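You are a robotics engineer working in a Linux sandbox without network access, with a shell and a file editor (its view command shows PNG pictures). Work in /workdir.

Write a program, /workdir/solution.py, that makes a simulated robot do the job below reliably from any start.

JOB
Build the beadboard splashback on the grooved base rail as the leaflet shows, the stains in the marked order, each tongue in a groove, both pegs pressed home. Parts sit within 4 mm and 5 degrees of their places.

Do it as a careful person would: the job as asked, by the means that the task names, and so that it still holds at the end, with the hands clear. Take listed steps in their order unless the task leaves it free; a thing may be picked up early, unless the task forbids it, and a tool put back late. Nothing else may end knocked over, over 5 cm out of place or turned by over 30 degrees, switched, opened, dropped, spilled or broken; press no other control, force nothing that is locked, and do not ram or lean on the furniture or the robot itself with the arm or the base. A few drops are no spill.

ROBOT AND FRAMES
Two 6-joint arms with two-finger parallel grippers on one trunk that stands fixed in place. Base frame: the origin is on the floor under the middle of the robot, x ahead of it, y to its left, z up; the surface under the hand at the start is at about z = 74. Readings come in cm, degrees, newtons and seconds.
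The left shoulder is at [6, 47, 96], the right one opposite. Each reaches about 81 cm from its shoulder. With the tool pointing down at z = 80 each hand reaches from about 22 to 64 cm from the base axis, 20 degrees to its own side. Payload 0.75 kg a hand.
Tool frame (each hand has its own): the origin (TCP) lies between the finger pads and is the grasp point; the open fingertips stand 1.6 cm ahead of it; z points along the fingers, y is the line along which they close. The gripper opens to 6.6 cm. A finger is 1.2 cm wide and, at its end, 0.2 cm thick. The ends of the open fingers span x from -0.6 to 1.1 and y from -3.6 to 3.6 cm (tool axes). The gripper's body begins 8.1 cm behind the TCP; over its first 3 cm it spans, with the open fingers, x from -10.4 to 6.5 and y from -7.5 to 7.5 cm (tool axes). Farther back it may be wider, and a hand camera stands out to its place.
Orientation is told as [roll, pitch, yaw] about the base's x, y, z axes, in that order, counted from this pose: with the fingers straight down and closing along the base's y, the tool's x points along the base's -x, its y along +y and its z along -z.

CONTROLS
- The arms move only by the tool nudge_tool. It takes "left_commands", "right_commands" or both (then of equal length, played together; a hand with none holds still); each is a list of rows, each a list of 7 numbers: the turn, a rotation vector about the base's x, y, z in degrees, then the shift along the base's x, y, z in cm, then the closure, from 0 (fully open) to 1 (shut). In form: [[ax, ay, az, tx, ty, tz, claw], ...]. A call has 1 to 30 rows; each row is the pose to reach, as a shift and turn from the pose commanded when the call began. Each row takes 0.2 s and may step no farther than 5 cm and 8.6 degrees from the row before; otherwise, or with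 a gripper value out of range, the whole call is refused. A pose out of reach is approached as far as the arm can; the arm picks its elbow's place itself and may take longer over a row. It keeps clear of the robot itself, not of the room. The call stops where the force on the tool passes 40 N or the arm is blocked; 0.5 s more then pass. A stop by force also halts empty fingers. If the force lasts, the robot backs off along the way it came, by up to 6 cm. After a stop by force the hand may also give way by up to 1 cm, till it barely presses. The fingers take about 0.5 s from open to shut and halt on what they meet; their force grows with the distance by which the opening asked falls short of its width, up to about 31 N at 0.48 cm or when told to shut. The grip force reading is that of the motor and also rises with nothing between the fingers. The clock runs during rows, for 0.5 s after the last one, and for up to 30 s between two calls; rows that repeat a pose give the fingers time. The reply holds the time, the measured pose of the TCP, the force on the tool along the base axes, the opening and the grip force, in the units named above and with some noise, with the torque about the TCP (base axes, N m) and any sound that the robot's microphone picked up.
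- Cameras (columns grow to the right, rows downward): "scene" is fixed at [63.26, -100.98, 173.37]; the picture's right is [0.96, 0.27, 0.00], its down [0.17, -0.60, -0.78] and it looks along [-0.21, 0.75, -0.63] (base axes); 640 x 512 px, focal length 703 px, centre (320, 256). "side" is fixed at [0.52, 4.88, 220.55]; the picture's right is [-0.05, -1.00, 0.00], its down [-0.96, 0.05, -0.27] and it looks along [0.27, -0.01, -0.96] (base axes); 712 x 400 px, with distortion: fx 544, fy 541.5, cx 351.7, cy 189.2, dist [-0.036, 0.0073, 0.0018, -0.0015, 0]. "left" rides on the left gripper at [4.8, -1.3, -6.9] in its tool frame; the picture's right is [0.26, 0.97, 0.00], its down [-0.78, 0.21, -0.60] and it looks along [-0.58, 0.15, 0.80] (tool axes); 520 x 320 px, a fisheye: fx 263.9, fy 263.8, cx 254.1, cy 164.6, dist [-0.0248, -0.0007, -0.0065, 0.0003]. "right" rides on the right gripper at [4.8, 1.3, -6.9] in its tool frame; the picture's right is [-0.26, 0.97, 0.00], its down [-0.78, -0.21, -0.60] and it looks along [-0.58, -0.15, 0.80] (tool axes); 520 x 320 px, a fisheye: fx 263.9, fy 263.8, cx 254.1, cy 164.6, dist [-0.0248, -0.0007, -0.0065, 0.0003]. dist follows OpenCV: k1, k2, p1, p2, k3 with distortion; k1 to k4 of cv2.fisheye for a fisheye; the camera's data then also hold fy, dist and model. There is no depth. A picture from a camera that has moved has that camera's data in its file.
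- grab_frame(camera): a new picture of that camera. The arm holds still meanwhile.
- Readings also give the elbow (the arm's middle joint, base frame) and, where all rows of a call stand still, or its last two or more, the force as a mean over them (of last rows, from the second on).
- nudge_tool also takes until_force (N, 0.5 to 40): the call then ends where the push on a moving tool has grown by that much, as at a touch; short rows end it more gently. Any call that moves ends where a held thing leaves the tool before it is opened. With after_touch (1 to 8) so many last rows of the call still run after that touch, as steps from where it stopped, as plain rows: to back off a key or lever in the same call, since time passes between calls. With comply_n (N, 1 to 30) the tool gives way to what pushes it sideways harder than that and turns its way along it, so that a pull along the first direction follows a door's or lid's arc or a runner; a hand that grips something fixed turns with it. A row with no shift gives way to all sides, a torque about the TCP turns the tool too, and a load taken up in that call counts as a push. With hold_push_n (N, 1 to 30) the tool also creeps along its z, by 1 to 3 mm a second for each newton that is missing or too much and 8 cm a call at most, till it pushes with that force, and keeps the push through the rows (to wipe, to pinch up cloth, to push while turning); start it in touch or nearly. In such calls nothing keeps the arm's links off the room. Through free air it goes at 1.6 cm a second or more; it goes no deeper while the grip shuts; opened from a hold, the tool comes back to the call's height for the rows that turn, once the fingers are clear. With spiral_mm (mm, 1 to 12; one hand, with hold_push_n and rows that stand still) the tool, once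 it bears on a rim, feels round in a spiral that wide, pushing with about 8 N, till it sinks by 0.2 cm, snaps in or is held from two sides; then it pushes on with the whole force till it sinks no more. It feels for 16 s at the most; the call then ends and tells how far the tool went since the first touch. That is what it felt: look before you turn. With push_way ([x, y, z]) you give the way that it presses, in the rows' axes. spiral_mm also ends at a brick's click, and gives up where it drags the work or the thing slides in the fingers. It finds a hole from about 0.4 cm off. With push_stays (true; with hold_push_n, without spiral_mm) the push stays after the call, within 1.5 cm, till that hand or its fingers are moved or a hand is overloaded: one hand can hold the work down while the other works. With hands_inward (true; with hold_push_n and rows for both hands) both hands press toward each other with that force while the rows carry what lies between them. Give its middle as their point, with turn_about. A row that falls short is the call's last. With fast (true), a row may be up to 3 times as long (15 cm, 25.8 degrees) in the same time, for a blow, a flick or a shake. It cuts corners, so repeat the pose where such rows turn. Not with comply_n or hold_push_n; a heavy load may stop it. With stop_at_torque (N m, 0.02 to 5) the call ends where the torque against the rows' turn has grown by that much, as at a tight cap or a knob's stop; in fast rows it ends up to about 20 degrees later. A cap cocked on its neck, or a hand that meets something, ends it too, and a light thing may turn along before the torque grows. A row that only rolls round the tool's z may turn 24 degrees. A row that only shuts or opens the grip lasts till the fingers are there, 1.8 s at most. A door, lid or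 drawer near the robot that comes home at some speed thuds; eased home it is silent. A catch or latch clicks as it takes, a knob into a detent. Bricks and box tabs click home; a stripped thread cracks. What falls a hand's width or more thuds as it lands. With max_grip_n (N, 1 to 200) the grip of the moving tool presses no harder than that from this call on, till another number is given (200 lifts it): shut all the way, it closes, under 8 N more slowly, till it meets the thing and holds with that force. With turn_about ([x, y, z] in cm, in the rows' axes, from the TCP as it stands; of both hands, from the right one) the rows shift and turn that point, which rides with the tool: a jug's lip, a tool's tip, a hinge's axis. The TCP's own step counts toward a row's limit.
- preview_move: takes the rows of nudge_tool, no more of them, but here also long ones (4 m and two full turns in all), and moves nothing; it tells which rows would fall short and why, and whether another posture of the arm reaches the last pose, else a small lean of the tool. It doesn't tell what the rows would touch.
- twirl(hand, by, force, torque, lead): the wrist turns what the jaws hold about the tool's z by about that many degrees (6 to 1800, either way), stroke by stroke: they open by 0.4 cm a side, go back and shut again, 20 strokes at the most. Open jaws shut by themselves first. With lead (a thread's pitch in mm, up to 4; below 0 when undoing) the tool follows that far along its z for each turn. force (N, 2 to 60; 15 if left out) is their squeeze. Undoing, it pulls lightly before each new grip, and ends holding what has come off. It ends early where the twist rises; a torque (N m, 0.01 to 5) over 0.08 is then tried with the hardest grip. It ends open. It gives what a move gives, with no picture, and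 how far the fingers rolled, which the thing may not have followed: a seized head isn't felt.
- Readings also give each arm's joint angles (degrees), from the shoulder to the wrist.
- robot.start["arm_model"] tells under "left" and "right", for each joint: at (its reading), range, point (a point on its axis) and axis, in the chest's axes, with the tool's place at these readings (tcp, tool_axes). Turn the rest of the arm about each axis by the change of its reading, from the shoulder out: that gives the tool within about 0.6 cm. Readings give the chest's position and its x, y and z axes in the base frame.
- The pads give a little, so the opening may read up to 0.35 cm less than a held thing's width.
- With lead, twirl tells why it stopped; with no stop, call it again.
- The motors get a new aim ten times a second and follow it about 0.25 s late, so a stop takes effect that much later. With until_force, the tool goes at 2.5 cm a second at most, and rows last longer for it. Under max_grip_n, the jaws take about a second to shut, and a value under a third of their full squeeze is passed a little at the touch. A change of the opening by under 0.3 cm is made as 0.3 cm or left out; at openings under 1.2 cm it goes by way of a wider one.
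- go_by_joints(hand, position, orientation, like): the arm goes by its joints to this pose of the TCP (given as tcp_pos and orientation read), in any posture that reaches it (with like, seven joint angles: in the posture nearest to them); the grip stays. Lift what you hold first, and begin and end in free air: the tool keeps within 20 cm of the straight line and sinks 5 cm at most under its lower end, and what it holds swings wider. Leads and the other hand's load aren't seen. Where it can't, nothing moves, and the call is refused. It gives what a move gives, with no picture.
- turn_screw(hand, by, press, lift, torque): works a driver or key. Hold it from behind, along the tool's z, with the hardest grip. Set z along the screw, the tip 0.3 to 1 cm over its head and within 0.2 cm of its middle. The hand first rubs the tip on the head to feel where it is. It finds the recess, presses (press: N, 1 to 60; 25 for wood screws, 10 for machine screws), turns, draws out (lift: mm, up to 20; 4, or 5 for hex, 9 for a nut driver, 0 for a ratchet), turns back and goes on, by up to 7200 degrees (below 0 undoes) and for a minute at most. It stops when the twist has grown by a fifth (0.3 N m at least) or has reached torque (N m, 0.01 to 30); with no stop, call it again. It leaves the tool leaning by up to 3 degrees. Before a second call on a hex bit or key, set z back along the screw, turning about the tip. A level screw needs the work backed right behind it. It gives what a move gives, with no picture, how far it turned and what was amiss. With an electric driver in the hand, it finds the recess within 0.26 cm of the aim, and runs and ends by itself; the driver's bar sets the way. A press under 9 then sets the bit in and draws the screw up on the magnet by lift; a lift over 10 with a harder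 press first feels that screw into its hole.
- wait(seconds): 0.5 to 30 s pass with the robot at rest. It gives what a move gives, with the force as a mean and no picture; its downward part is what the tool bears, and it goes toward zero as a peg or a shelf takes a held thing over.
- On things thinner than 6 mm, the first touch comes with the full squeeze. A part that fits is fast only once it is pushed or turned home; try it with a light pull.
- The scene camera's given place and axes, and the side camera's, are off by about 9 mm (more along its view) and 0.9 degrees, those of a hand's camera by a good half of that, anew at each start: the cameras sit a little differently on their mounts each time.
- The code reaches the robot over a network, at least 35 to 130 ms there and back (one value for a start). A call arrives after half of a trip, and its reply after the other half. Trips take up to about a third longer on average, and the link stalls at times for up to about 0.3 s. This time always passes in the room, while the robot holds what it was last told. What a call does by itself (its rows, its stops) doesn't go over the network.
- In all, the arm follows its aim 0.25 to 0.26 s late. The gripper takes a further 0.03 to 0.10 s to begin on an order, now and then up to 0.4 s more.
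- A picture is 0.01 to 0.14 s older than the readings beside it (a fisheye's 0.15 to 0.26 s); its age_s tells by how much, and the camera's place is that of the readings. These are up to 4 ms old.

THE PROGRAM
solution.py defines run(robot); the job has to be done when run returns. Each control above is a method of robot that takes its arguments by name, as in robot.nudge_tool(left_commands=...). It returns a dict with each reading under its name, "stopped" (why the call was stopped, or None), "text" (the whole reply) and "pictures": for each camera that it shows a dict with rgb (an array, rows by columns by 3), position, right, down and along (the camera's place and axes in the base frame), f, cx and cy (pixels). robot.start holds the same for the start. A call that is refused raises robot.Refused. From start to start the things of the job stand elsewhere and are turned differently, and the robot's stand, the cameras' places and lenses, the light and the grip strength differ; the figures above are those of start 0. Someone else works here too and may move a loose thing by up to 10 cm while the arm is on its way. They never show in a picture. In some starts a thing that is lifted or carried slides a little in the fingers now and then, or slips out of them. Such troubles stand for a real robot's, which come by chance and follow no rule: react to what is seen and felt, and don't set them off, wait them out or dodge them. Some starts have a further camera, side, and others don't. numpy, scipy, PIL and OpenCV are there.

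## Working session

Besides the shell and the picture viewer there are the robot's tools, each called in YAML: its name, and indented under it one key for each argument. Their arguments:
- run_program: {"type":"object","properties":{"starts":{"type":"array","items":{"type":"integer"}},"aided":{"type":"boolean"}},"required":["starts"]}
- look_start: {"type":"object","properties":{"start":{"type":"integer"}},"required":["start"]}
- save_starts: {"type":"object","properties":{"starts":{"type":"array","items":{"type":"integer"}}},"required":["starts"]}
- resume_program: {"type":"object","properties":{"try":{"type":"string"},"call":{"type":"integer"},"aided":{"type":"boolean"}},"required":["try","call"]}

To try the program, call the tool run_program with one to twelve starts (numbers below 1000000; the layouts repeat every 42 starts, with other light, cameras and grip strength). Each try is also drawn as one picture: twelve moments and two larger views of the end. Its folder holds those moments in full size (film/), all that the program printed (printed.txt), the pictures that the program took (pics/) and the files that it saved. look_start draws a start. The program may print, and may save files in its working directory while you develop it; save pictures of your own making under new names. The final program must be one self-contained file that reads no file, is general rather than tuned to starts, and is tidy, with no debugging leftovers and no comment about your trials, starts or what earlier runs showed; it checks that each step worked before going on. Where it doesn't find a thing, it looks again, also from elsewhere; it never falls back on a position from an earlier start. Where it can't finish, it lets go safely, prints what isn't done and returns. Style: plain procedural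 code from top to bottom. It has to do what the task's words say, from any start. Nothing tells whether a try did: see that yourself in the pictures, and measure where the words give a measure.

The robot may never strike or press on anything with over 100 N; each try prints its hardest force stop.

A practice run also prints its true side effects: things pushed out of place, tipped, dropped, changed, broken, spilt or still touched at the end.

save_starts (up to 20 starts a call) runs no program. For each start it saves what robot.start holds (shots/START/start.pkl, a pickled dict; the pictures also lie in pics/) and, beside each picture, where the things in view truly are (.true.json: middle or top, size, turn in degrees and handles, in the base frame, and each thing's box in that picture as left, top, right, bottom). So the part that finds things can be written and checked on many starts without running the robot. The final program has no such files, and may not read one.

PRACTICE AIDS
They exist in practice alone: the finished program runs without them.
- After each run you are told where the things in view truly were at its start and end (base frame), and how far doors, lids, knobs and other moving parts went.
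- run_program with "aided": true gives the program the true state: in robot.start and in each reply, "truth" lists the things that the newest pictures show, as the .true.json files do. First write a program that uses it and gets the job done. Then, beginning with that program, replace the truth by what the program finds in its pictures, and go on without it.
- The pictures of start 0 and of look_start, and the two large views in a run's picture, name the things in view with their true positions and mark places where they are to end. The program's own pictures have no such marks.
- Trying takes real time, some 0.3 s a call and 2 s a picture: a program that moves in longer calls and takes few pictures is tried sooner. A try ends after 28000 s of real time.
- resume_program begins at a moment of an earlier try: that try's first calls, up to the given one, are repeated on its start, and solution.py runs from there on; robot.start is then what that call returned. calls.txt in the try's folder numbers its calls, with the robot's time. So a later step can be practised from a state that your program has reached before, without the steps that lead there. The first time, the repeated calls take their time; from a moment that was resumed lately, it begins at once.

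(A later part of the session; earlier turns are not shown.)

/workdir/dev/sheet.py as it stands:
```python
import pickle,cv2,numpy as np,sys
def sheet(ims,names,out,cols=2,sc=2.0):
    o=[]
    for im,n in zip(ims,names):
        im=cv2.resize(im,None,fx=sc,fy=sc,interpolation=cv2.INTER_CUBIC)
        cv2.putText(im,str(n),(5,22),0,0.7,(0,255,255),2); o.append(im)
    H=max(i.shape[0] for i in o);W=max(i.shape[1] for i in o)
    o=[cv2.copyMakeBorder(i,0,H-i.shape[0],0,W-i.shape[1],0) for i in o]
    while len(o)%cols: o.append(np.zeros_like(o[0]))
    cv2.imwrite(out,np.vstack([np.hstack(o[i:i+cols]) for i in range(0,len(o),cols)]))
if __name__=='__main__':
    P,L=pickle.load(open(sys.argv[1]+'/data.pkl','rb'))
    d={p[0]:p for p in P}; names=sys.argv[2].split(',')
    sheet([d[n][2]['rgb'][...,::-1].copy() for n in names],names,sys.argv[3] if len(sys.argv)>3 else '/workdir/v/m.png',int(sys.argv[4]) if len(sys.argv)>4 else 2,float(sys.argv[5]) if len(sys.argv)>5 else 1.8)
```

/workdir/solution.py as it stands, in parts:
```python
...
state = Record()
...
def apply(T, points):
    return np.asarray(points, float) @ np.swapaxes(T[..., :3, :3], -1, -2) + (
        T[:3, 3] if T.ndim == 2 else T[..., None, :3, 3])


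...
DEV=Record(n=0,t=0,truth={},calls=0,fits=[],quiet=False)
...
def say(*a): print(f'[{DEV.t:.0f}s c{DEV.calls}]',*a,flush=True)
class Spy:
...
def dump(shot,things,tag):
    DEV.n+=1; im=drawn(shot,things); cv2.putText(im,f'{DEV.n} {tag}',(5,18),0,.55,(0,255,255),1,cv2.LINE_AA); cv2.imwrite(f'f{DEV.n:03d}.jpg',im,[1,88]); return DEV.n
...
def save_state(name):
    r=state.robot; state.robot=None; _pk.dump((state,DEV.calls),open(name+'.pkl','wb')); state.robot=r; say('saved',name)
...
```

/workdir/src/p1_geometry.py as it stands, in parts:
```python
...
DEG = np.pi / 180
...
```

```bash
cd /workdir; cat dev/hooks.py dev/mock.py dev/mockall.sh dev/mk.sh
```

```text
# ---- development hooks
import pickle as _pk, os as _os
np.set_printoptions(precision=2,suppress=True,linewidth=220)
D6=np.r_[1,1,1,1/DEG,1/DEG,1/DEG]
DEV=Record(n=0,t=0,truth={},calls=0,fits=[],quiet=False)
def P6(T,ref): return untwist(inv(ref)@T)*D6
def say(*a): print(f'[{DEV.t:.0f}s c{DEV.calls}]',*a,flush=True)
class Spy:
    def __init__(s,r): s.r=r; s.start=r.start; s.Refused=r.Refused; s.note(r.start)
    def note(s,r):
        DEV.t=r.get('t',DEV.t); DEV.last=r
        if 'truth' in r: DEV.tr=r['truth']
    def __getattr__(s,k):
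        f=getattr(s.r,k)
        def g(*a,**kw):
            DEV.calls+=1; r=f(*a,**kw); s.note(r)
            if r.get('stopped'): say('STOP',r['stopped'])
            if 'sound' in r: say('SOUND',r['sound'])
            return r
        return g
def truth_pose(x):
    n=x['name']; a=x['yaw']*DEG; c=x['centre']
    if 'board' in n: return 'board',shift(*c)@spin(2,a)
    if 'post' in n: return n,shift(*c)@spin(2,a)@spin(0,np.pi/2)@shift(-.2*(n[0]=='t'))
    if 'cap' in n: return 'cap',shift(*c)@spin(2,a)
    if 'peg' in n: return 'peg',shift(*c)@spin(2,a)@spin(0,np.pi/2)
    return None,None
def drawn(shot,things,sc=1.5):
    im=np.clip(shot.rgb[...,::-1],0,255).astype(np.uint8)
    im[shot.usable==0,0]=np.minimum(im[shot.usable==0,0].astype(int)+35,255)
    im=cv2.resize(im,None,fx=sc,fy=sc,interpolation=cv2.INTER_CUBIC)
    for t in things:
        P,uv,n,plain,w=outline(shot,t)
        for u,s in zip(uv,plain): cv2.circle(im,tuple(int(x) for x in ((u+.5)*sc-.5)*16),10,(0,0,255) if t.kind=='fixture' else (0,255,0) if s else (255,80,0),-1,cv2.LINE_AA,4)
    return im
def dump(shot,things,tag):
    DEV.n+=1; im=drawn(shot,things); cv2.putText(im,f'{DEV.n} {tag}',(5,18),0,.55,(0,255,255),1,cv2.LINE_AA); cv2.imwrite(f'f{DEV.n:03d}.jpg',im,[1,88]); return DEV.n
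_fit=fit_outline
def fit_outline(shots,thing,mover,cov):
    T0=mover.T.copy(); r=_fit(shots,thing,mover,cov)
    if mover is thing and thing.kind!='fixture' and not DEV.quiet:
        ns=[dump(s,[state.fixture,thing],f'{thing.kind} {r.share:.2f}') for s in shots]
        say('fit',thing.kind,thing.where,ns,f'{r.share:.2f} L{r.length:.0f}',P6(thing.T,T0))
    return r
def truth_near(thing):
    DEV.tr=[]; state.robot.grab_frame(camera='scene')
    c=[x for x in DEV.tr if thing.kind.split()[-1] in x['name']]
    if not c: return None
    x=min(c,key=lambda x:norm(x['centre']-thing.T[:3,3])); return apply(inv(state.fixture.T),x['centre']),x['yaw'],x['tilt']
def save_state(name):
    r=state.robot; state.robot=None; _pk.dump((state,DEV.calls),open(name+'.pkl','wb')); state.robot=r; say('saved',name)
def load_state(path,robot):
    s,n=_pk.load(open(path,'rb')); vars(state).update(vars(s)); state.robot=Spy(robot); DEV.calls=n
def begin_aided(robot):
    state.robot=Spy(robot); st=robot.start
    state.arms=[make_arm(st,h) for h in('left','right')]
    for a in state.arms: begin_calibration(a,st['pictures'][a.name])
    s=int(_os.getcwd().split('start')[-1].split('_')[0])%42
    import json; tr=json.load(open(f'/workdir/shots/{s}/pics/000_side.true.json'))['things']
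    b=np.array([x['centre'] for x in tr if 'board' in x['name']]); dx=round(b[:,0].min()-29.8); dy=round(b[:,1].max()-35.5)
    state.things=[]; state.fixture=add_thing('fixture',shift(49.5+dx,-1+dy,74)@spin(2,-np.pi/2),'fixed')
    for x in tr:
        k,T=truth_pose(x)
        if k: add_thing(k,T,'rack' if k=='board' else 'table').stain=x['name'].split()[0]
def report(arm,tag,ref):
    say(tag,'thing',P6(arm.held.T,ref) if arm.held else P6(tool_pose(arm),ref),'err',gap(tool_pose(arm),aimed_pose(arm))*D6,'F',arm.wrench[:3],'w',arm.width)
ORDER='bare honey bare honey walnut walnut honey bare honey bare'.split()
def pick_board(i):
    c=[b for b in state.things if b.kind=='board' and b.where=='rack' and b.stain==ORDER[i]]
    return min(c,key=lambda b:(np.sign(apply(inv(state.fixture.T),b.T[:3,3])[0])*(1 if i<5 else -1),b.T[0,3]))
def panel_truth():
    DEV.tr=[]; state.robot.grab_frame(camera='scene'); o=[]
    for x in DEV.tr:
        p=apply(inv(state.fixture.T),x['centre'])
        if abs(p[1])<2.5 and abs(p[0])<28: o.append((round(p[0],1),round(p[1],1),round(p[2],1),x['name'][:2],x['yaw'],x['tilt']))
    return ' '.join(f'{n}({a},{b},{c}|{y:.0f},{t})' for a,b,c,n,y,t in sorted(o))
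exec(open('/workdir/dev/common.py').read())
import os
LOG=[]; N=Record(calls=0,shots=0)
def send(arms,paths,touching=False,**o):
    N.calls+=1
    for a,p in zip(arms,paths):
        if not np.isfinite(p).all(): raise Setback('a pose is out of reach')
        assert len(p)<=30
        a.joints=a.aim=p[-1]
        a.width=a.opening if a.opening>0 else (a.want if a.want else 0)
        if a.opening>0: a.want=None
    for a in state.arms:
        if a.held: a.held.T=tool_pose(a)@a.grip
    return {'stopped':None}
_close=close_on
def close_on(arms,thing,grasps,d):
    global set_fingers
    sf=set_fingers
    def f(ar,o):
        for a,g in zip(arms,grasps): a.want=g.thickness-.1
        sf(ar,o)
    set_fingers=f
    try: _close(arms,thing,grasps,d)
    finally: set_fingers=sf
    LOG.append(''.join(a.name[0] for a in arms))
def take_shot(arm): N.shots+=1; return None
def refit(*a,**k): return 1
def find_hole(*a): return None
def groove_shade(s,t,side): return 1 if side<0 else 0
def search(thing,shots=()):
    if thing.kind=='peg' and thing.T[2,3]>80:
        T=thing.T; w=N.way; d=unit(w[1,:3,3]-w[2,:3,3]); n=T[:3,1]*np.sign(T[:3,1]@d); c=T[:3,3]+1.4*n
        if n@d<.9: c=T[:3,3]-2.4*T[:3,0]+2*n
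        thing.T=shift(c[0],c[1],74.8)@spin(2,np.random.uniform(0,6.28))@LYING; LOG.append(f'sw{apply(inv(state.fixture.T),c)[:2].round()}')
    thing.where='table'
_ho=hold_over
def hold_over(arm,way): N.way=way; _ho(arm,way)
def take_stock(): return 'bare honey bare honey walnut walnut honey bare honey bare'.split()
_rec=recover
def recover(t): LOG.append('!'+str(LAST[0])[:45]+'!'); _rec(t)
LAST=[None]
def wrap(name):
    f=globals()[name]
    def g(*a,**k):
        LOG.append({'stand_post':'|P','set_board':'|','put_cap':'|C','set_peg':'|G','park_cap':'parkC','park_peg':'parkG','park_post':'parkP','sweep_peg':'SW','rack_again':'RA'}[name])
        try: return f(*a,**k)
        except Setback as e:
            LAST[0]=e
            if os.environ.get('TB'): import traceback; traceback.print_exc(); sys.exit()
            raise
    globals()[name]=g
for n in('stand_post','set_board','put_cap','set_peg','park_cap','park_post','park_peg','sweep_peg','rack_again'): wrap(n)
_li=lower_in
def lower_in(arm,way):
    if arm.held.kind=='board':
        g=((inv(state.fixture.T)@way[0])[0,3]-board_x(sum(b.where=='panel' for b in things_of('board'))))
        if g>2: LOG.append(f'g{g:.0f}')
    _li(arm,way)
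class R: Refused=KeyError
def peg_axis_fix(s):
    rs=np.random.default_rng(s+int(os.environ.get('SEED',0)))
    for p in things_of('peg'): p.T=shift(*p.T[:3,3])@spin(2,rs.uniform(0,6.28))@LYING
    l=[x for x in truth_of(s) if x['name']=='leaflet']
    for c in('scene','left','right'):
        l+=[x for x in json.load(open(f'/workdir/shots/{s}/pics/000_{c}.true.json'))['things'] if x['name']=='leaflet']
    if l: add_thing('leaflet',shift(*l[0]['centre'][:2],74)@spin(2,l[0]['yaw']*DEG)@shift(y=-9.65)@RESTING['leaflet'][0],'table')
def all_truth(s):
    out=[]
    for c in('side','scene','left','right'):
        for x in json.load(open(f'/workdir/shots/{s}/pics/000_{c}.true.json'))['things']:
            if not any(y['centre']==x['centre'] for y in out): out.append(x)
    return out
truth_of=all_truth
if __name__=='__main__':
  for s in map(int,sys.argv[1:]):
    d=fake_world(s); peg_axis_fix(s); state.robot=R; LOG.clear(); N.calls=N.shots=0; t0=time.time()
    for a in state.arms: a.want=None
    steps=list(range(15))
    try: build(steps); r='OK'
    except (GiveUp,Setback) as e: r=f'FAIL {steps[:1]} {e}'
    print(s,d,r,' '.join(LOG).replace(' |','|').replace('| ','|')[:330],N.calls,N.shots,f'{time.time()-t0:.0f}s',flush=True)
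export OMP_NUM_THREADS=1 OPENBLAS_NUM_THREADS=1
cd /workdir; echo "$@" | tr ' ' '\n' | xargs -P2 -n1 python3 dev/mock.py 2>&1
#!/bin/bash
cd /workdir; cat src/p*.py dev/hooks.py "$@" > solution.py; python3 -m py_compile solution.py
```

```bash
cd /workdir; cat dev/common.py dev/v.py; cat > dev/full.py <<'E'
import traceback as _tb
def _d(x):
    if hasattr(x,'kind'): return f'{x.kind}{"/"+x.stain if getattr(x,"stain",None) else ""}@{apply(inv(state.fixture.T),x.T[:3,3]).round(1)}'
    if hasattr(x,'shoulder'): return x.name
    if isinstance(x,list) and x and hasattr(x[0],'shoulder'): return '+'.join(a.name for a in x)
    return x if np.isscalar(x) else '.'
def logged(name):
    f=globals()[name]
    def g(*a,**k):
        say('>',name,*[_d(x) for x in a])
        try: return f(*a,**k)
        except Exception as e:
            if not getattr(e,'told',0): e.told=1; say('  !!',name,type(e).__name__,e,[f'{x.name}:{x.lineno}' for x in _tb.extract_tb(e.__traceback__)[1:]])
            raise
    g.__name__=name; globals()[name]=g
for _n in 'stand_post set_board put_cap set_peg park_cap park_post park_peg sweep_peg rack_again search recover hand_over pick_up press_down push_board settle_groove lay_down'.split(): logged(_n)
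_att=attempt
DEV.depth=0; DEV.step=0
def attempt(action,thing,*d):
    if DEV.depth==0: DEV.step+=1; save_state(f's{DEV.step:02d}')
    DEV.depth+=1
    try: return _att(action,thing,*d)
    finally: DEV.depth-=1
_stock=take_stock
def take_stock():
    m=_stock(); say('marks',m); say('things',*[_d(t)+':'+t.where for t in state.things]); state.marks=m; return m
_insp=inspect
def inspect(t,g,s):
    r=_insp(t,g,s); say('inspect',t.kind,np.array(r)); return r
_so=stain_of
def stain_of(c):
    r=_so(c)
    if len(c): a,b,d=np.log(np.median(c,0)+.02); DEV.col=getattr(DEV,'col',[])+[(r,len(c),np.array([b,a-b,b-d]))]; say('stain',*DEV.col[-1])
    return r
_gs=groove_shade
def groove_shade(s,t,side):
    r=_gs(s,t,side); say('groove',side,r,dump(s,[t],'groove')); return r
_run=run
def run(robot):
    t0=time.process_time()
    try: _run(Spy(robot))
    finally: say('end cpu',time.process_time()-t0)
E
dev/mk.sh dev/full.py; wc solution.py
```

```text
import pickle,json,time,sys,glob
sys.path.insert(0,'/workdir/dev')
from sheet import sheet
for f in sorted(glob.glob('/workdir/src/p*.py')): exec(compile(open(f).read(),f,'exec'))
np.set_printoptions(precision=2,suppress=True,linewidth=200)
D6=np.r_[1,1,1,1/DEG,1/DEG,1/DEG]
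def drawn(shot,things,sc=1.5,mask=False):
    im=np.clip(shot.rgb[...,::-1],0,255).astype(np.uint8)
    if mask: im[shot.usable==0,0]=120
    im=cv2.resize(im,None,fx=sc,fy=sc,interpolation=cv2.INTER_CUBIC)
    for t in things:
        P,uv,n,plain,w=outline(shot,t)
        for u,s in zip(uv,plain): cv2.circle(im,tuple(int(x) for x in ((u+.5)*sc-.5)*16),10,(0,255,0) if s else (255,80,0),-1,cv2.LINE_AA,4)
    return im
def truth_pose(x):
    n=x['name']; a=x['yaw']*DEG; c=x['centre']
    if 'board' in n: return 'board',shift(*c)@spin(2,a)
    if 'post' in n: return n,shift(*c)@spin(2,a)@spin(0,np.pi/2)@shift(-.2*(n[0]=='t'))
    if 'cap' in n: return 'cap',shift(*c)@spin(2,a)
    if 'peg' in n: return 'peg',shift(*c)@spin(2,a)@spin(0,np.pi/2)
    return None,None
def world_from_truth(tr,loose=True):
    b=np.array([x['centre'] for x in tr if 'board' in x['name']]); dx=round(b[:,0].min()-29.8); dy=round(b[:,1].max()-35.5)
    state.things=[]; state.fixture=add_thing('fixture',shift(49.5+dx,-1+dy,74)@spin(2,-np.pi/2),'fixed')
    for x in tr:
        k,T=truth_pose(x)
        if k and (loose or k=='board'): add_thing(k,T,'rack' if k=='board' else 'table').stain=x['name'].split()[0]
    return dx,dy
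def truth_of(s): return json.load(open(f'/workdir/shots/{s}/pics/000_side.true.json'))['things']
def fake_world(s):
    st=pickle.load(open(f'/workdir/shots/{s}/start.pkl','rb'))
    state.arms=[make_arm(st,h) for h in('left','right')]
    for a in state.arms:
        begin_calibration(a,st['pictures'][a.name]); a.joints=a.aim=np.array([-8*a.side,-5,85,0,85,0])*DEG
    return world_from_truth(truth_of(s))
def gname(g):
    z=g.G[:3,2]; t=np.degrees(np.arctan2(z[1-g.closing],-z[2])); return f"{'EF'[g.closing]}z{(g.G[2,3]):.0f}t{t:.0f}"
import sys,cv2,glob
sys.path.insert(0,'/workdir/dev')
from sheet import sheet
d=sorted(glob.glob('/workdir/runs/'+sys.argv[1]+'*'))[0]; ns=[]
for p in sys.argv[2].split(','):
    a,*b=p.split('-'); ns+=list(range(int(a),int(b[0] if b else a)+1))
sheet([cv2.imread(f'{d}/f{n:03d}.jpg') for n in ns],['']*len(ns),'/workdir/v/m.png',int(sys.argv[3]) if len(sys.argv)>3 else 2,float(sys.argv[4]) if len(sys.argv)>4 else 1)
 2047 12616 99025 solution.py
```

View /workdir/start0/pics/000_scene.png

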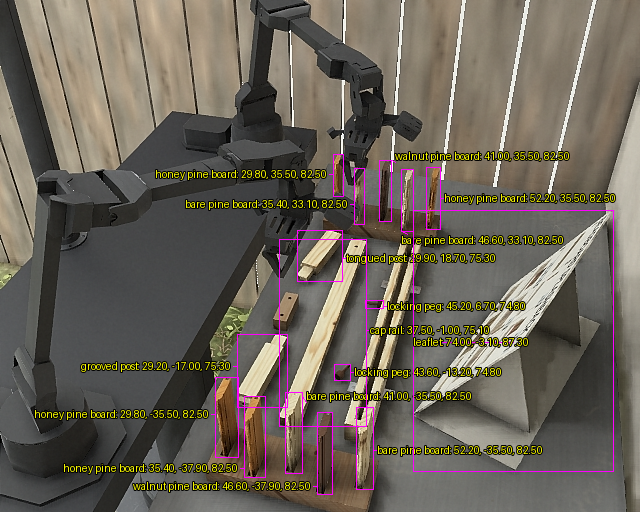

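run_program:
  starts: [0,3]
  aided: true

```text
start 0: the program ran to its end; ended at 589 s after 254 calls; force stops 0; side effects: none; picture: runs/019_start0/film.png
truly, at the start (base frame, cm): bare pine board middle [46.6, 33.1, 82.5], turned -90.0 degrees; honey pine board middle [29.8, -35.5, 82.5], turned -90.0 degrees; bare pine board middle [52.2, -35.5, 82.5], turned -90.0 degrees; honey pine board middle [29.8, 35.5, 82.5], turned -90.0 degrees; walnut pine board middle [41.0, 35.5, 82.5], turned -90.0 degrees; walnut pine board middle [46.6, -37.9, 82.5], turned -90.0 degrees; honey pine board middle [35.4, -37.9, 82.5], turned -90.0 degrees; bare pine board middle [35.4, 33.1, 82.5], turned -90.0 degrees; honey pine board middle [52.2, 35.5, 82.5], turned -90.0 degrees; bare pine board middle [41.0, -35.5, 82.5], turned -90.0 degrees; tongued post middle [29.9, 18.7, 75.3], turned 170.0 degrees; grooved post middle [29.2, -17.0, 75.3], turned -4.0 degrees; cap rail middle [37.5, -1.0, 75.1], turned -90.0 degrees; locking peg middle [45.2, 6.7, 74.8], turned -68.0 degrees; locking peg middle [43.6, -13.2, 74.8], turned 171.0 degrees; leaflet middle [74.0, -3.1, 87.3], turned -110.0 degrees
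truly, at the end (base frame, cm): bare pine board middle [46.6, 33.1, 82.5], turned -90.0 degrees; honey pine board middle [29.8, -35.5, 82.5], turned -90.0 degrees; bare pine board middle [49.5, 9.9, 84.6], turned -90.0 degrees; honey pine board middle [29.8, 35.5, 82.5], turned -90.0 degrees; walnut pine board middle [41.0, 35.5, 82.5], turned -90.0 degrees; walnut pine board middle [46.6, -37.9, 82.5], turned -90.0 degrees; honey pine board middle [35.4, -37.9, 82.5], turned -90.0 degrees; bare pine board middle [49.5, 18.7, 84.6], turned -90.0 degrees; honey pine board middle [52.2, 35.5, 82.5], turned -90.0 degrees; bare pine board middle [49.5, 14.3, 84.6], turned -90.0 degrees; tongued post middle [29.9, 18.7, 75.3], turned 170.0 degrees; grooved post middle [49.5, 23.0, 83.8], turned 90.0 degrees; cap rail middle [37.5, -1.0, 75.1], turned -90.0 degrees; locking peg middle [27.4, 24.1, 74.6], turned -82.0 degrees; locking peg middle [25.3, 6.8, 74.8], turned -106.0 degrees
.14  0.1 ]
[337s c150] inspect tongued post [0.04 0.02 0.24]
[337s c150] saved s05
[337s c150] > set_board board/bare@[-34.1 -14.1   8.5] 0
[344s c151] > pick_up left board/bare@[-34.1 -14.1   8.5] .
[346s c153] fit board rack [261] 0.76 L63 [ 0.03 -0.04  0.    0.09 -0.04 -0.32]
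[362s c161] fit board hand [262, 263] 0.96 L132 [ 0.05 -0.03 -0.01  0.14 -0.03 -0.14]
[369s c166] fit board hand [264] 0.96 L50 [-0.11  0.04  0.    0.24  0.84 -0.62]
[373s c168] > push_board board/bare@[-18.4   0.1  10.7] . 0.5
[395s c176] fit board panel [265] 0.89 L82 [ 0.12  0.06  0.01 -0.35 -0.52  0.  ]
[395s c176] inspect board [0.14 0.01 0.63]
[395s c176] saved s06
[395s c176] > set_board board/bare@[34.5 -8.5  8.5] 1
[406s c178] > pick_up right board/bare@[34.5 -8.5  8.5] .
[412s c180] fit board rack [266] 0.91 L61 [ 0.04  0.    0.   -0.02 -0.18 -0.05]
[427s c188] fit board hand [267, 268] 0.91 L101 [ 0.09 -0.04 -0.13  0.23  0.05  0.72]
[434s c193] fit board hand [269] 0.89 L59 [ 0.    0.02  0.03  0.1  -0.28  0.17]
[438s c195] > push_board board/bare@[-5.3  0.2 10.7] . 0.5
[462s c203] fit board panel [270] 0.98 L72 [ 0.3   0.05 -0.04 -0.19 -0.02 -0.04]
[462s c203] inspect board [ 0.3  -0.04  0.19]
[462s c203] > push_board board/bare@[-15.    0.   10.6] . 0.7
[485s c211] fit board panel [271] 0.76 L82 [ 0.14  0.03 -0.   -0.15 -0.11  0.  ]
[485s c211] inspect board [ 0.14 -0.    0.18]
[485s c211] saved s07
[485s c211] > set_board board/bare@[34.5  2.7  8.5] 2
[495s c213] > pick_up right board/bare@[34.5  2.7  8.5] .
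[501s c215] fit board rack [272] 0.89 L58 [ 0.07  0.    0.   -0.06  0.07 -0.3 ]
[518s c223] fit board hand [273, 274] 0.93 L101 [-0.   -0.07 -0.06  0.1  -0.17  0.77]
[525s c228] fit board hand [275] 0.88 L59 [-0.    0.01  0.13  0.03 -0.22  0.1 ]
[528s c230] > push_board board/bare@[-4.9  0.1 10.8] . 0.5
[548s c238] fit board panel [276] 0.85 L63 [ 0.3   0.08 -0.03 -0.42 -0.16 -0.06]
[548s c238] inspect board [ 0.31 -0.03  0.45]
[548s c238] > push_board board/bare@[-10.6   0.1  10.6] . 0.7
[564s c245] fit board panel [277] 0.94 L62 [ 0.35  0.08  0.04 -0.4  -0.27 -0.02]
[564s c245] inspect board [0.36 0.04 0.48]
[564s c245] > push_board board/bare@[-10.6   0.1  10.6] . 0.9
[580s c252] fit board panel [278] 0.90 L66 [-0.14  0.05  0.02 -0.34 -0.32 -0.02]
[580s c252] inspect board [0.15 0.02 0.47]
Not done: board 4, board 5, board 6, board 7, board 8, board 9, board 10, right post, cap, left peg, right peg (there is no bare board left).
[589s c254] end cpu 66.054944983

start 3: the program crashed; ended at 455 s after 212 calls; force stops 0; side effects: none; picture: runs/019_start3/film.png
truly, at the start (base frame, cm): bare pine board middle [46.6, 33.1, 82.5], turned -90.0 degrees; honey pine board middle [29.8, -35.5, 82.5], turned -90.0 degrees; bare pine board middle [52.2, -35.5, 82.5], turned -90.0 degrees; honey pine board middle [29.8, 35.5, 82.5], turned -90.0 degrees; walnut pine board middle [41.0, 35.5, 82.5], turned -90.0 degrees; walnut pine board middle [46.6, -37.9, 82.5], turned -90.0 degrees; honey pine board middle [35.4, -37.9, 82.5], turned -90.0 degrees; bare pine board middle [35.4, 33.1, 82.5], turned -90.0 degrees; honey pine board middle [52.2, 35.5, 82.5], turned -90.0 degrees; bare pine board middle [41.0, -35.5, 82.5], turned -90.0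 degrees; tongued post middle [28.9, 17.2, 75.3], turned 169.0 degrees; grooved post middle [28.5, -18.0, 75.3], turned 6.0 degrees; cap rail middle [36.9, 0.2, 75.1], turned -88.0 degrees; locking peg middle [43.7, -3.7, 74.8], turned 0.0 degrees; locking peg middle [56.9, 4.5, 74.8], turned -141.0 degrees
truly, at the end (base frame, cm): bare pine board middle [46.6, 33.1, 82.5], turned -90.0 degrees; honey pine board middle [29.8, -35.5, 82.5], turned -90.0 degrees; bare pine board middle [49.5, 5.5, 84.6], turned -90.0 degrees; honey pine board middle [49.5, 18.7, 84.6], turned -90.0 degrees; walnut pine board middle [41.0, 35.5, 82.5], turned -90.0 degrees; walnut pine board middle [46.6, -37.9, 82.5], turned -90.0 degrees; honey pine board middle [35.4, -37.9, 82.5], turned -90.0 degrees; bare pine board middle [49.5, 14.3, 84.6], turned -90.0 degrees; honey pine board middle [52.2, 35.5, 82.5], turned -90.0 degrees; bare pine board middle [49.5, 9.9, 84.6], turned -90.0 degrees; tongued post middle [28.9, 17.2, 75.3], turned 169.0 degrees; grooved post middle [49.5, 23.0, 83.8], turned 90.0 degrees; cap rail middle [36.9, 0.2, 75.1], turned -88.0 degrees; locking peg middle [31.5, -9.4, 74.8], turned -149.0 degrees; locking peg middle [30.5, 7.2, 74.8], turned -34.0 degrees
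ver:1832', 'rest:826', 'travel:820', 'glide:798', 'send:768', 'g:1945', 'call:67', '_answer:53']
[445s c196] > recover board/walnut@[-36.5  -8.5   8.5]
[448s c200]   !! recover Refused row 1 steps farther than a row can; nothing moved ['recover:1832', 'rest:826', 'travel:820', 'glide:798', 'send:768', 'g:1945', 'call:67', '_answer:53']
[448s c200] > recover board/walnut@[-36.5  -8.5   8.5]
[450s c203]   !! recover Refused row 15 steps farther than a row can; nothing moved ['recover:1832', 'rest:826', 'travel:820', 'glide:798', 'send:768', 'g:1945', 'call:67', '_answer:53']
[450s c203] > recover board/walnut@[-36.5  -8.5   8.5]
[452s c207]   !! recover Refused row 1 steps farther than a row can; nothing moved ['recover:1832', 'rest:826', 'travel:820', 'glide:798', 'send:768', 'g:1945', 'call:67', '_answer:53']
[452s c207] > recover board/walnut@[-36.5  -8.5   8.5]
[455s c211]   !! recover Refused row 1 steps farther than a row can; nothing moved ['recover:1832', 'rest:826', 'travel:820', 'glide:798', 'send:768', 'g:1945', 'call:67', '_answer:53']
Not done: board 5, board 6, board 7, board 8, board 9, board 10, right post, cap, left peg, right peg (row 1 steps farther than a row can; nothing moved).
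[455s c212] end cpu 50.779335606000004
Traceback (most recent call last):
  File "solution.py", line 2046, in run
    try: _run(Spy(robot))
         ~~~~^^^^^^^^^^^^
  File "solution.py", line 1929, in run
    rest(arm)
    ~~~~^^^^^
  File "solution.py", line 826, in rest
    travel(arm, resting_joints(arm))
    ~~~~~~^^^^^^^^^^^^^^^^^^^^^^^^^^
  File "solution.py", line 820, in travel
    glide([arm], [path[1:]])
    ~~~~~^^^^^^^^^^^^^^^^^^^
  File "solution.py", line 798, in glide
    reply = send(arms, [np.stack([np.interp(marks, progress, u) for u in path.T], 1) for path in paths], touching)
  File "solution.py", line 768, in send
    reply = state.robot.nudge_tool(**commands, **options)
  File "solution.py", line 1945, in g
    DEV.calls+=1; r=f(*a,**kw); s.note(r)
                    ~^^^^^^^^^
Refused: row 15 steps farther than a row can; nothing moved
```

```bash
cd /workdir; grep -v "fit \(leaf\|cap\|peg\|tong\|groo\).* lost" runs/019_start0/printed.txt | cut -c1-330 | head -90; echo; grep -v "fit " runs/019_start3/printed.txt | cut -c1-230 | head -70
```

```text
[51s c27] stain honey 12 [0.79 0.3  0.54]
[51s c27] stain bare 29 [0.83 0.17 0.28]
[51s c27] stain walnut 25 [-1.05  0.37  0.32]
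[51s c27] stain None 4 [0.87 0.09 0.19]
[51s c27] stain None 1 [-0.39  0.42  0.67]
[51s c27] stain None 6 [-0.62  0.5   0.77]
[51s c27] stain honey 27 [0.64 0.37 0.57]
[51s c27] stain bare 61 [0.86 0.09 0.18]
[51s c27] stain walnut 18 [-0.04  0.36  0.27]
[51s c27] stain bare 38 [1.02 0.12 0.22]
[51s c27] stain bare 60 [0.59 0.07 0.15]
[51s c27] stain bare 60 [0.27 0.28 0.35]
[51s c27] stain bare 38 [0.63 0.07 0.16]
[51s c27] stain bare 60 [0.16 0.26 0.37]
[51s c27] stain bare 37 [0.04 0.11 0.16]
[51s c27] stain bare 75 [-0.05  0.13  0.14]
[51s c27] stain bare 90 [0.34 0.23 0.36]
[51s c27] stain bare 119 [0.66 0.07 0.16]
[51s c27] stain bare 105 [0.43 0.24 0.3 ]
[51s c27] stain bare 77 [0.83 0.08 0.16]
[51s c27] > search leaflet@[ 1.2 14.7  0.1] .
[119s c54] > search peg@[-18.1  28.6   0.8] .
[174s c81] > settle_groove grooved post@[-19.7 -19.4   1.4]
[181s c83] groove 1.0 -0.18934107 235
[181s c83] marks ['bare', 'bare', 'bare', 'bare', 'bare', 'bare', 'bare', 'bare', 'bare', 'bare']
[181s c83] things fixture@[0. 0. 0.]:fixed board/honey@[-36.5 -19.7   8.5]:rack board/bare@[-34.1 -14.1   8.5]:rack board/walnut@[-36.5  -8.5   8.5]:rack board@[-34.1  -2.9   8.5]:rack board@[-36.5   2.7   8.5]:rack board@[ 34.5 -19.7   8.5]:rack board/honey@[ 36.9 -14.1   8.5]:rack board/bare@[34.5 -8.5  8.5]:rack board/walnut@
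[181s c83] saved s01
[181s c83] saved s02
[181s c83] > park_peg peg@[-7.7 -4.4  0.8]
[181s c83] > lay_down peg@[-7.7 -4.4  0.8] . .
[187s c84] > pick_up left peg@[-7.7 -4.4  0.8] .
[191s c86] fit peg table [236] 0.64 L41 [-0.07 -0.   -0.07  0.02 -1.11 -0.32]
[206s c95] fit peg table [237] 0.00 L14 [ 0.  0.  0.  0.  0. -0.]
[206s c95] fit peg table [238] 0.83 L20 [-2.03  0.   -0.24 -0.02 -5.15  0.12]
[206s c95] saved s03
[206s c95] > park_peg peg@[12.1 -5.9  0.8]
[206s c95] > lay_down peg@[12.1 -5.9  0.8] . .
[214s c96] > pick_up right peg@[12.1 -5.9  0.8] .
[218s c98] fit peg table [239] 0.00 L41 [ 0. -0.  0. -0. -0.  0.]
[218s c98] fit peg table [240] 0.15 L36 [ 2.92  0.    0.47 -0.34  7.75  0.02]
[218s c98]   !! pick_up Setback the peg is no longer where it was ['pick_up:1357', 'close_on:1323']
[218s c98] > recover peg@[12.1 -5.9  0.8]
[226s c102] > search peg@[12.1 -5.9  0.8]
[243s c109] > park_peg peg@[ 6.  -5.4  0.8]
[243s c109] > lay_down peg@[ 6.  -5.4  0.8] . .
[243s c109] > pick_up right peg@[ 6.  -5.4  0.8] .
[258s c112] fit peg table [250] 0.49 L39 [ 0.05 -0.    0.01  0.42 -1.27  0.09]
[258s c112] fit peg table [251] 0.55 L39 [-0.06 -0.   -0.    0.5   2.91 -0.03]
[274s c121] fit peg table [252] 0.55 L36 [ 0.31 -0.    0.07  0.43 -3.28 -0.33]
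[274s c121] fit peg table [253] 0.55 L36 [ 0.31 -0.    0.07  0.33 -3.44 -0.25]
[274s c121] saved s04
[274s c121] > stand_post tongued post@[ 15.9 -20.3   1.3] -1
[274s c121] > pick_up right tongued post@[ 15.9 -20.3   1.3] .
[282s c123] fit tongued post table [254] 0.66 L71 [0.02 0.   0.15 0.01 0.07 0.  ]
[289s c127] > hand_over right . 0
[297s c130] fit tongued post hand [255] 0.83 L42 [-0.08  0.44 -0.29 -0.58 -1.38 -0.05]
[301s c132] fit tongued post hand [256] 0.89 L35 [ 0.08 -0.41  0.17  0.76  0.82 -0.25]
[326s c142] fit tongued post hand [257, 258] 0.85 L169 [ 0.15 -0.08  0.01 -0.43  1.1   0.89]
[333s c147] fit tongued post hand [259] 0.91 L76 [ 0.05 -0.07  0.03 -0.34 -0.21  0.88]
[337s c150] fit tongued post panel [260] 0.96 L119 [ 0.02 -0.03  0.02  0.17  0.14  0.1 ]
[337s c150] inspect tongued post [0.04 0.02 0.24]
[337s c150] saved s05
[337s c150] > set_board board/bare@[-34.1 -14.1   8.5] 0
[344s c151] > pick_up left board/bare@[-34.1 -14.1   8.5] .
[346s c153] fit board rack [261] 0.76 L63 [ 0.03 -0.04  0.    0.09 -0.04 -0.32]
[362s c161] fit board hand [262, 263] 0.96 L132 [ 0.05 -0.03 -0.01  0.14 -0.03 -0.14]
[369s c166] fit board hand [264] 0.96 L50 [-0.11  0.04  0.    0.24  0.84 -0.62]
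[373s c168] > push_board board/bare@[-18.4   0.1  10.7] . 0.5
[395s c176] fit board panel [265] 0.89 L82 [ 0.12  0.06  0.01 -0.35 -0.52  0.  ]
[395s c176] inspect board [0.14 0.01 0.63]
[395s c176] saved s06
[395s c176] > set_board board/bare@[34.5 -8.5  8.5] 1
[406s c178] > pick_up right board/bare@[34.5 -8.5  8.5] .
[412s c180] fit board rack [266] 0.91 L61 [ 0.04  0.    0.   -0.02 -0.18 -0.05]
[427s c188] fit board hand [267, 268] 0.91 L101 [ 0.09 -0.04 -0.13  0.23  0.05  0.72]
[434s c193] fit board hand [269] 0.89 L59 [ 0.    0.02  0.03  0.1  -0.28  0.17]
[438s c195] > push_board board/bare@[-5.3  0.2 10.7] . 0.5
[462s c203] fit board panel [270] 0.98 L72 [ 0.3   0.05 -0.04 -0.19 -0.02 -0.04]
[462s c203] inspect board [ 0.3  -0.04  0.19]
[462s c203] > push_board board/bare@[-15.    0.   10.6] . 0.7
[485s c211] fit board panel [271] 0.76 L82 [ 0.14  0.03 -0.   -0.15 -0.11  0.  ]
[485s c211] inspect board [ 0.14 -0.    0.18]
[485s c211] saved s07
[485s c211] > set_board board/bare@[34.5  2.7  8.5] 2
[495s c213] > pick_up right board/bare@[34.5  2.7  8.5] .
[501s c215] fit board rack [272] 0.89 L58 [ 0.07  0.    0.   -0.06  0.07 -0.3 ]
[518s c223] fit board hand [273, 274] 0.93 L101 [-0.   -0.07 -0.06  0.1  -0.17  0.77]
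[525s c228] fit board hand [275] 0.88 L59 [-0.    0.01  0.13  0.03 -0.22  0.1 ]
[528s c230] > push_board board/bare@[-4.9  0.1 10.8] . 0.5
[548s c238] fit board panel [276] 0.85 L63 [ 0.3   0.08 -0.03 -0.42 -0.16 -0.06]

[50s c26] stain bare 12 [1.01 0.32 0.52]
[50s c26] stain bare 44 [0.62 0.1  0.18]
[50s c26] stain walnut 19 [-1.19  0.35  0.31]
[50s c26] stain None 4 [1.37 0.08 0.17]
[50s c26] stain None 3 [-0.32  0.42  0.76]
[50s c26] stain None 9 [-0.66  0.52  0.93]
[50s c26] stain honey 24 [0.29 0.43 0.59]
[50s c26] stain bare 57 [1.   0.1  0.19]
[50s c26] stain walnut 16 [0.04 0.35 0.27]
[50s c26] stain bare 22 [1.2  0.11 0.23]
[50s c26] stain bare 75 [0.79 0.08 0.16]
[50s c26] stain bare 75 [0.39 0.26 0.33]
[50s c26] stain bare 55 [1.03 0.1  0.19]
[50s c26] stain bare 60 [0.62 0.22 0.44]
[50s c26] stain walnut 73 [0.09 0.29 0.24]
[50s c26] stain bare 82 [0.02 0.17 0.05]
[50s c26] stain bare 75 [0.41 0.23 0.34]
[50s c26] stain bare 105 [0.84 0.08 0.17]
[50s c26] stain bare 90 [0.58 0.26 0.38]
[50s c26] stain bare 76 [1.02 0.08 0.17]
[50s c26] > settle_groove grooved post@[-18.2 -20.4   1.3]
[72s c28] groove 1.0 -0.52364755 163
[72s c28] marks ['bare', 'bare', 'bare', 'bare', 'walnut', 'bare', 'bare', 'bare', 'bare', 'bare']
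[72s c28] things fixture@[0. 0. 0.]:fixed board/bare@[-36.5 -19.7   8.5]:rack board/bare@[-34.1 -14.1   8.5]:rack board/walnut@[-36.5  -8.5   8.5]:rack board@[-34.1  -2.9   8.5]:rack board@[-36.5   2.7   8.5]:rack board@[ 34.5 -19
[72s c28] saved s01
[72s c28] saved s02
[72s c28] > park_peg peg@[-5.6  7.4  0.8]
[72s c28] > lay_down peg@[-5.6  7.4  0.8] . .
[77s c29] > pick_up left peg@[-5.6  7.4  0.8] .
[106s c42] saved s03
[106s c42] > park_peg peg@[ 2.8 -5.8  0.8]
[106s c42] > lay_down peg@[ 2.8 -5.8  0.8] . .
[114s c43] > pick_up right peg@[ 2.8 -5.8  0.8] .
[142s c55] saved s04
[142s c55] > stand_post tongued post@[ 17.1 -21.    1.3] -1
[142s c55] > pick_up right tongued post@[ 17.1 -21.    1.3] .
[153s c61] > hand_over right . 0
[200s c84] inspect tongued post [0.04 0.03 0.21]
[200s c84] saved s05
[200s c84] > set_board board/bare@[-36.5 -19.7   8.5] 0
[206s c85] > pick_up left board/bare@[-36.5 -19.7   8.5] .
[235s c102] > push_board board/bare@[-18.4   0.   10.6] . 0.5
[257s c110] inspect board [0.05 0.01 0.21]
[257s c110] saved s06
[257s c110] > set_board board/bare@[-34.1 -14.1   8.5] 1
[257s c110] > pick_up left board/bare@[-34.1 -14.1   8.5] .
[292s c128] > push_board board/bare@[-13.9  -0.   10.6] . 0.5
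[314s c136] inspect board [ 0.05 -0.03  0.4 ]
[314s c136] saved s07
[314s c136] > set_board board/bare@[34.5 -8.5  8.5] 2
[324s c138] > pick_up right board/bare@[34.5 -8.5  8.5] .
[355s c155] > push_board board/bare@[-4.9  0.2 10.6] . 0.5
[375s c163] inspect board [0.11 0.   0.23]
[375s c163] saved s08
[375s c163] > set_board board/bare@[34.5  2.7  8.5] 3
[380s c164] > pick_up right board/bare@[34.5  2.7  8.5] .
[411s c181] > push_board board/bare@[-5.2  0.1 10.9] . 0.5
[437s c190] inspect board [0.11 0.   0.06]
[437s c190] saved s09
[437s c190] > set_board board/walnut@[-36.5  -8.5   8.5] 4
[437s c191]   !! set_board Refused row 1 steps farther than a row can; nothing moved ['set_board:1545', 'fetch:1405', 'rest:826', 'travel:820', 'glide:798', 'send:768', 'g:1945', 'call:67', '_answer:53']
[437s c191] > recover board/walnut@[-36.5  -8.5   8.5]
[445s c196]   !! recover Refused row 1 steps farther than a row can; nothing moved ['recover:1832', 'rest:826', 'travel:820', 'glide:798', 'send:768', 'g:1945', 'call:67', '_answer:53']
[445s c196] > recover board/walnut@[-36.5  -8.5   8.5]
[448s c200]   !! recover Refused row 1 steps farther than a row can; nothing moved ['recover:1832', 'rest:826', 'travel:820', 'glide:798', 'send:768', 'g:1945', 'call:67', '_answer:53']
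[448s c200] > recover board/walnut@[-36.5  -8.5   8.5]
[450s c203]   !! recover Refused row 15 steps farther than a row can; nothing moved ['recover:1832', 'rest:826', 'travel:820', 'glide:798', 'send:768', 'g:1945', 'call:67', '_answer:53']
[450s c203] > recover board/walnut@[-36.5  -8.5   8.5]
[452s c207]   !! recover Refused row 1 steps farther than a row can; nothing moved ['recover:1832', 'rest:826', 'travel:820', 'glide:798', 'send:768', 'g:1945', 'call:67', '_answer:53']
[452s c207] > recover board/walnut@[-36.5  -8.5   8.5]
```

View /workdir/runs/019_start0/film.png

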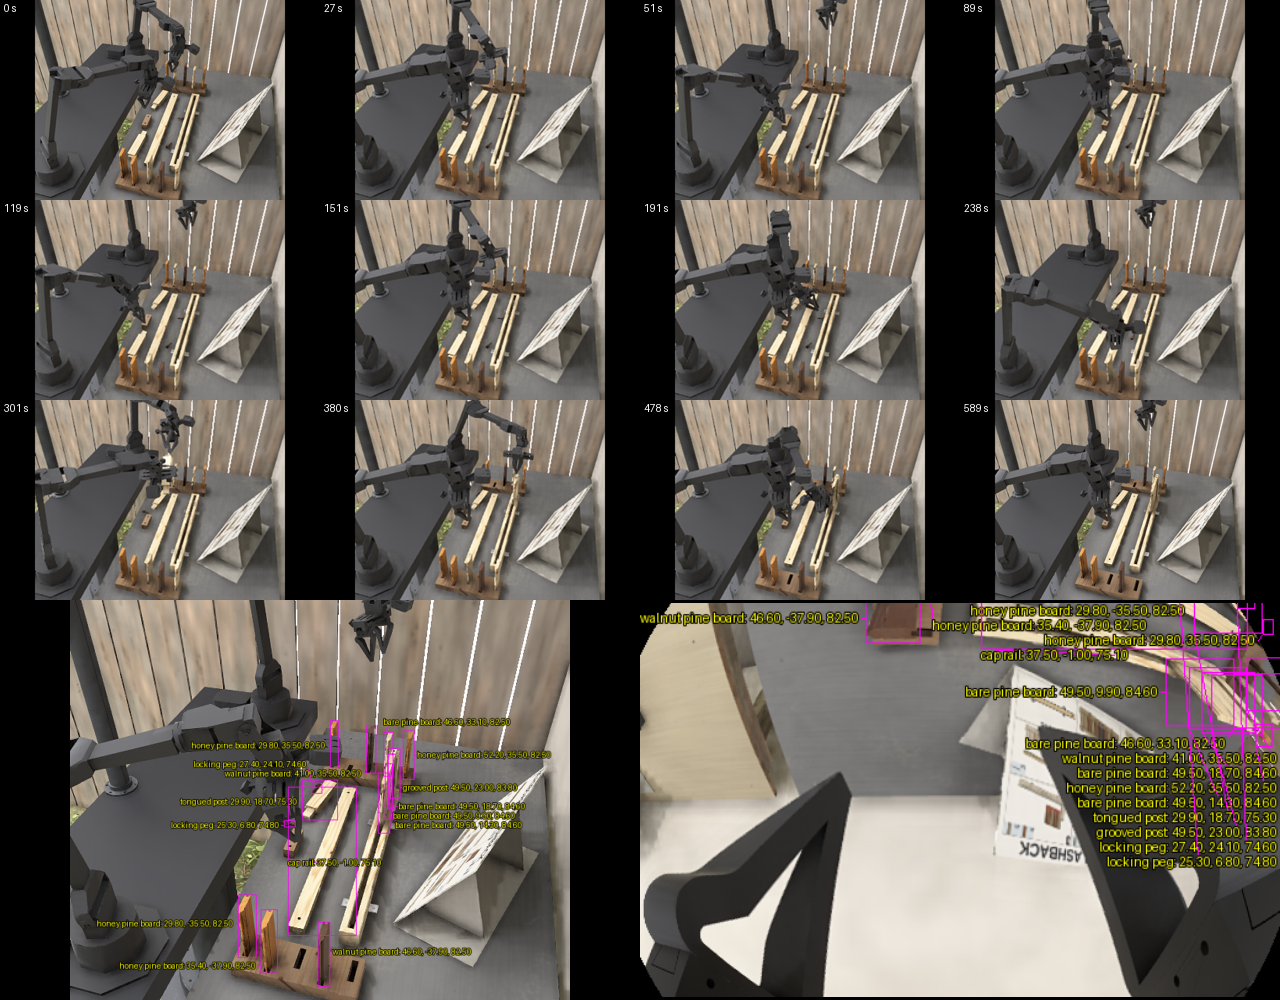

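```bash
cd /workdir; ls runs/019_start3 | head -20 | tr '\n' ' '; ls runs/019_start3/pics | wc -l; sed -n '186,192p' runs/019_start3/calls.txt | cut -c1-900; ls runs/019_start3/pics | tail -4
```

```text
calls.txt f001.jpg f002.jpg f003.jpg f004.jpg f005.jpg f006.jpg f007.jpg f008.jpg f009.jpg f010.jpg f011.jpg f012.jpg f013.jpg f014.jpg f015.jpg f016.jpg f017.jpg f018.jpg f019.jpg 96
186 423.4 s nudge_tool
187 425.0 s nudge_tool
188 431.9 s nudge_tool
189 436.7 s nudge_tool
190 437.1 s grab_frame
191 438.9 s nudge_tool
192 443.5 s nudge_tool
214_left.json
214_left.png
226_right.json
226_right.png
```

```bash
cd /workdir; cat > dev/t26.py <<'E'
exec(open('/workdir/dev/common.py').read())
import __main__
s,n=pickle.load(open(sys.argv[1],'rb')); print(n)
for a in s.arms: print(a.name,a.joints/DEG,a.aim/DEG,a.command/DEG,sep='\n')
E
python3 dev/t26.py runs/019_start3/s09.pkl; ls runs/019_start3/pics | head -40 | tr '\n' ' '
```

```text
190
left
[-70.18  19.04 113.66  82.88  52.97 -37.13]
[-69.96  18.69 113.32  82.93  53.04 -37.07]
[-70.27  18.55 113.23  83.24  53.15 -37.31]
right
[ 79.77  37.84 107.99 -89.88  82.89 -65.87]
[  89.19   40.98  110.05 -109.28   86.1   -63.85]
[ 84.64  39.11 108.98 -99.87  84.83 -64.81]
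000_left.json 000_left.png 000_right.json 000_right.png 000_scene.json 000_scene.png 000_side.json 000_side.png 004_left.json 004_left.png 006_left.json 006_left.png 009_left.json 009_left.png 011_left.json 011_left.png 013_left.json 013_left.png 016_left.json 016_left.png 020_right.json 020_right.png 023_right.json 023_right.png 025_right.json 025_right.png 028_right.json 028_right.png 030_right.json 030_right.png 033_right.json 033_right.png 036_left.json 036_left.png 042_left.json 042_left.png 055_left.json 055_left.png 059_right.json 059_right.png 
```

```bash
cd /workdir; cat dev/sheet.py; python3 - <<'E'
import sys,cv2,glob
sys.path.insert(0,'dev')
from sheet import sheet
f=['019_start3/pics/013_left','019_start3/pics/016_left','019_start3/pics/033_right','019_start0/pics/016_left','019_start0/pics/033_right','019_start3/pics/006_left']
import os
f=[x for x in f if os.path.exists(f'runs/{x}.png')]
sheet([cv2.resize(cv2.imread(f'runs/{x}.png'),None,fx=1.5,fy=1.5,interpolation=cv2.INTER_CUBIC) for x in f],f,'v/m.png',2,1)
E
```

```text
import pickle,cv2,numpy as np,sys
def sheet(ims,names,out,cols=2,sc=2.0):
    o=[]
    for im,n in zip(ims,names):
        im=cv2.resize(im,None,fx=sc,fy=sc,interpolation=cv2.INTER_CUBIC)
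        cv2.putText(im,str(n),(5,22),0,0.7,(0,255,255),2); o.append(im)
    H=max(i.shape[0] for i in o);W=max(i.shape[1] for i in o)
    o=[cv2.copyMakeBorder(i,0,H-i.shape[0],0,W-i.shape[1],0) for i in o]
    while len(o)%cols: o.append(np.zeros_like(o[0]))
    cv2.imwrite(out,np.vstack([np.hstack(o[i:i+cols]) for i in range(0,len(o),cols)]))
if __name__=='__main__':
    P,L=pickle.load(open(sys.argv[1]+'/data.pkl','rb'))
    d={p[0]:p for p in P}; names=sys.argv[2].split(',')
    sheet([d[n][2]['rgb'][...,::-1].copy() for n in names],names,sys.argv[3] if len(sys.argv)>3 else '/workdir/v/m.png',int(sys.argv[4]) if len(sys.argv)>4 else 2,float(sys.argv[5]) if len(sys.argv)>5 else 1.8)
```

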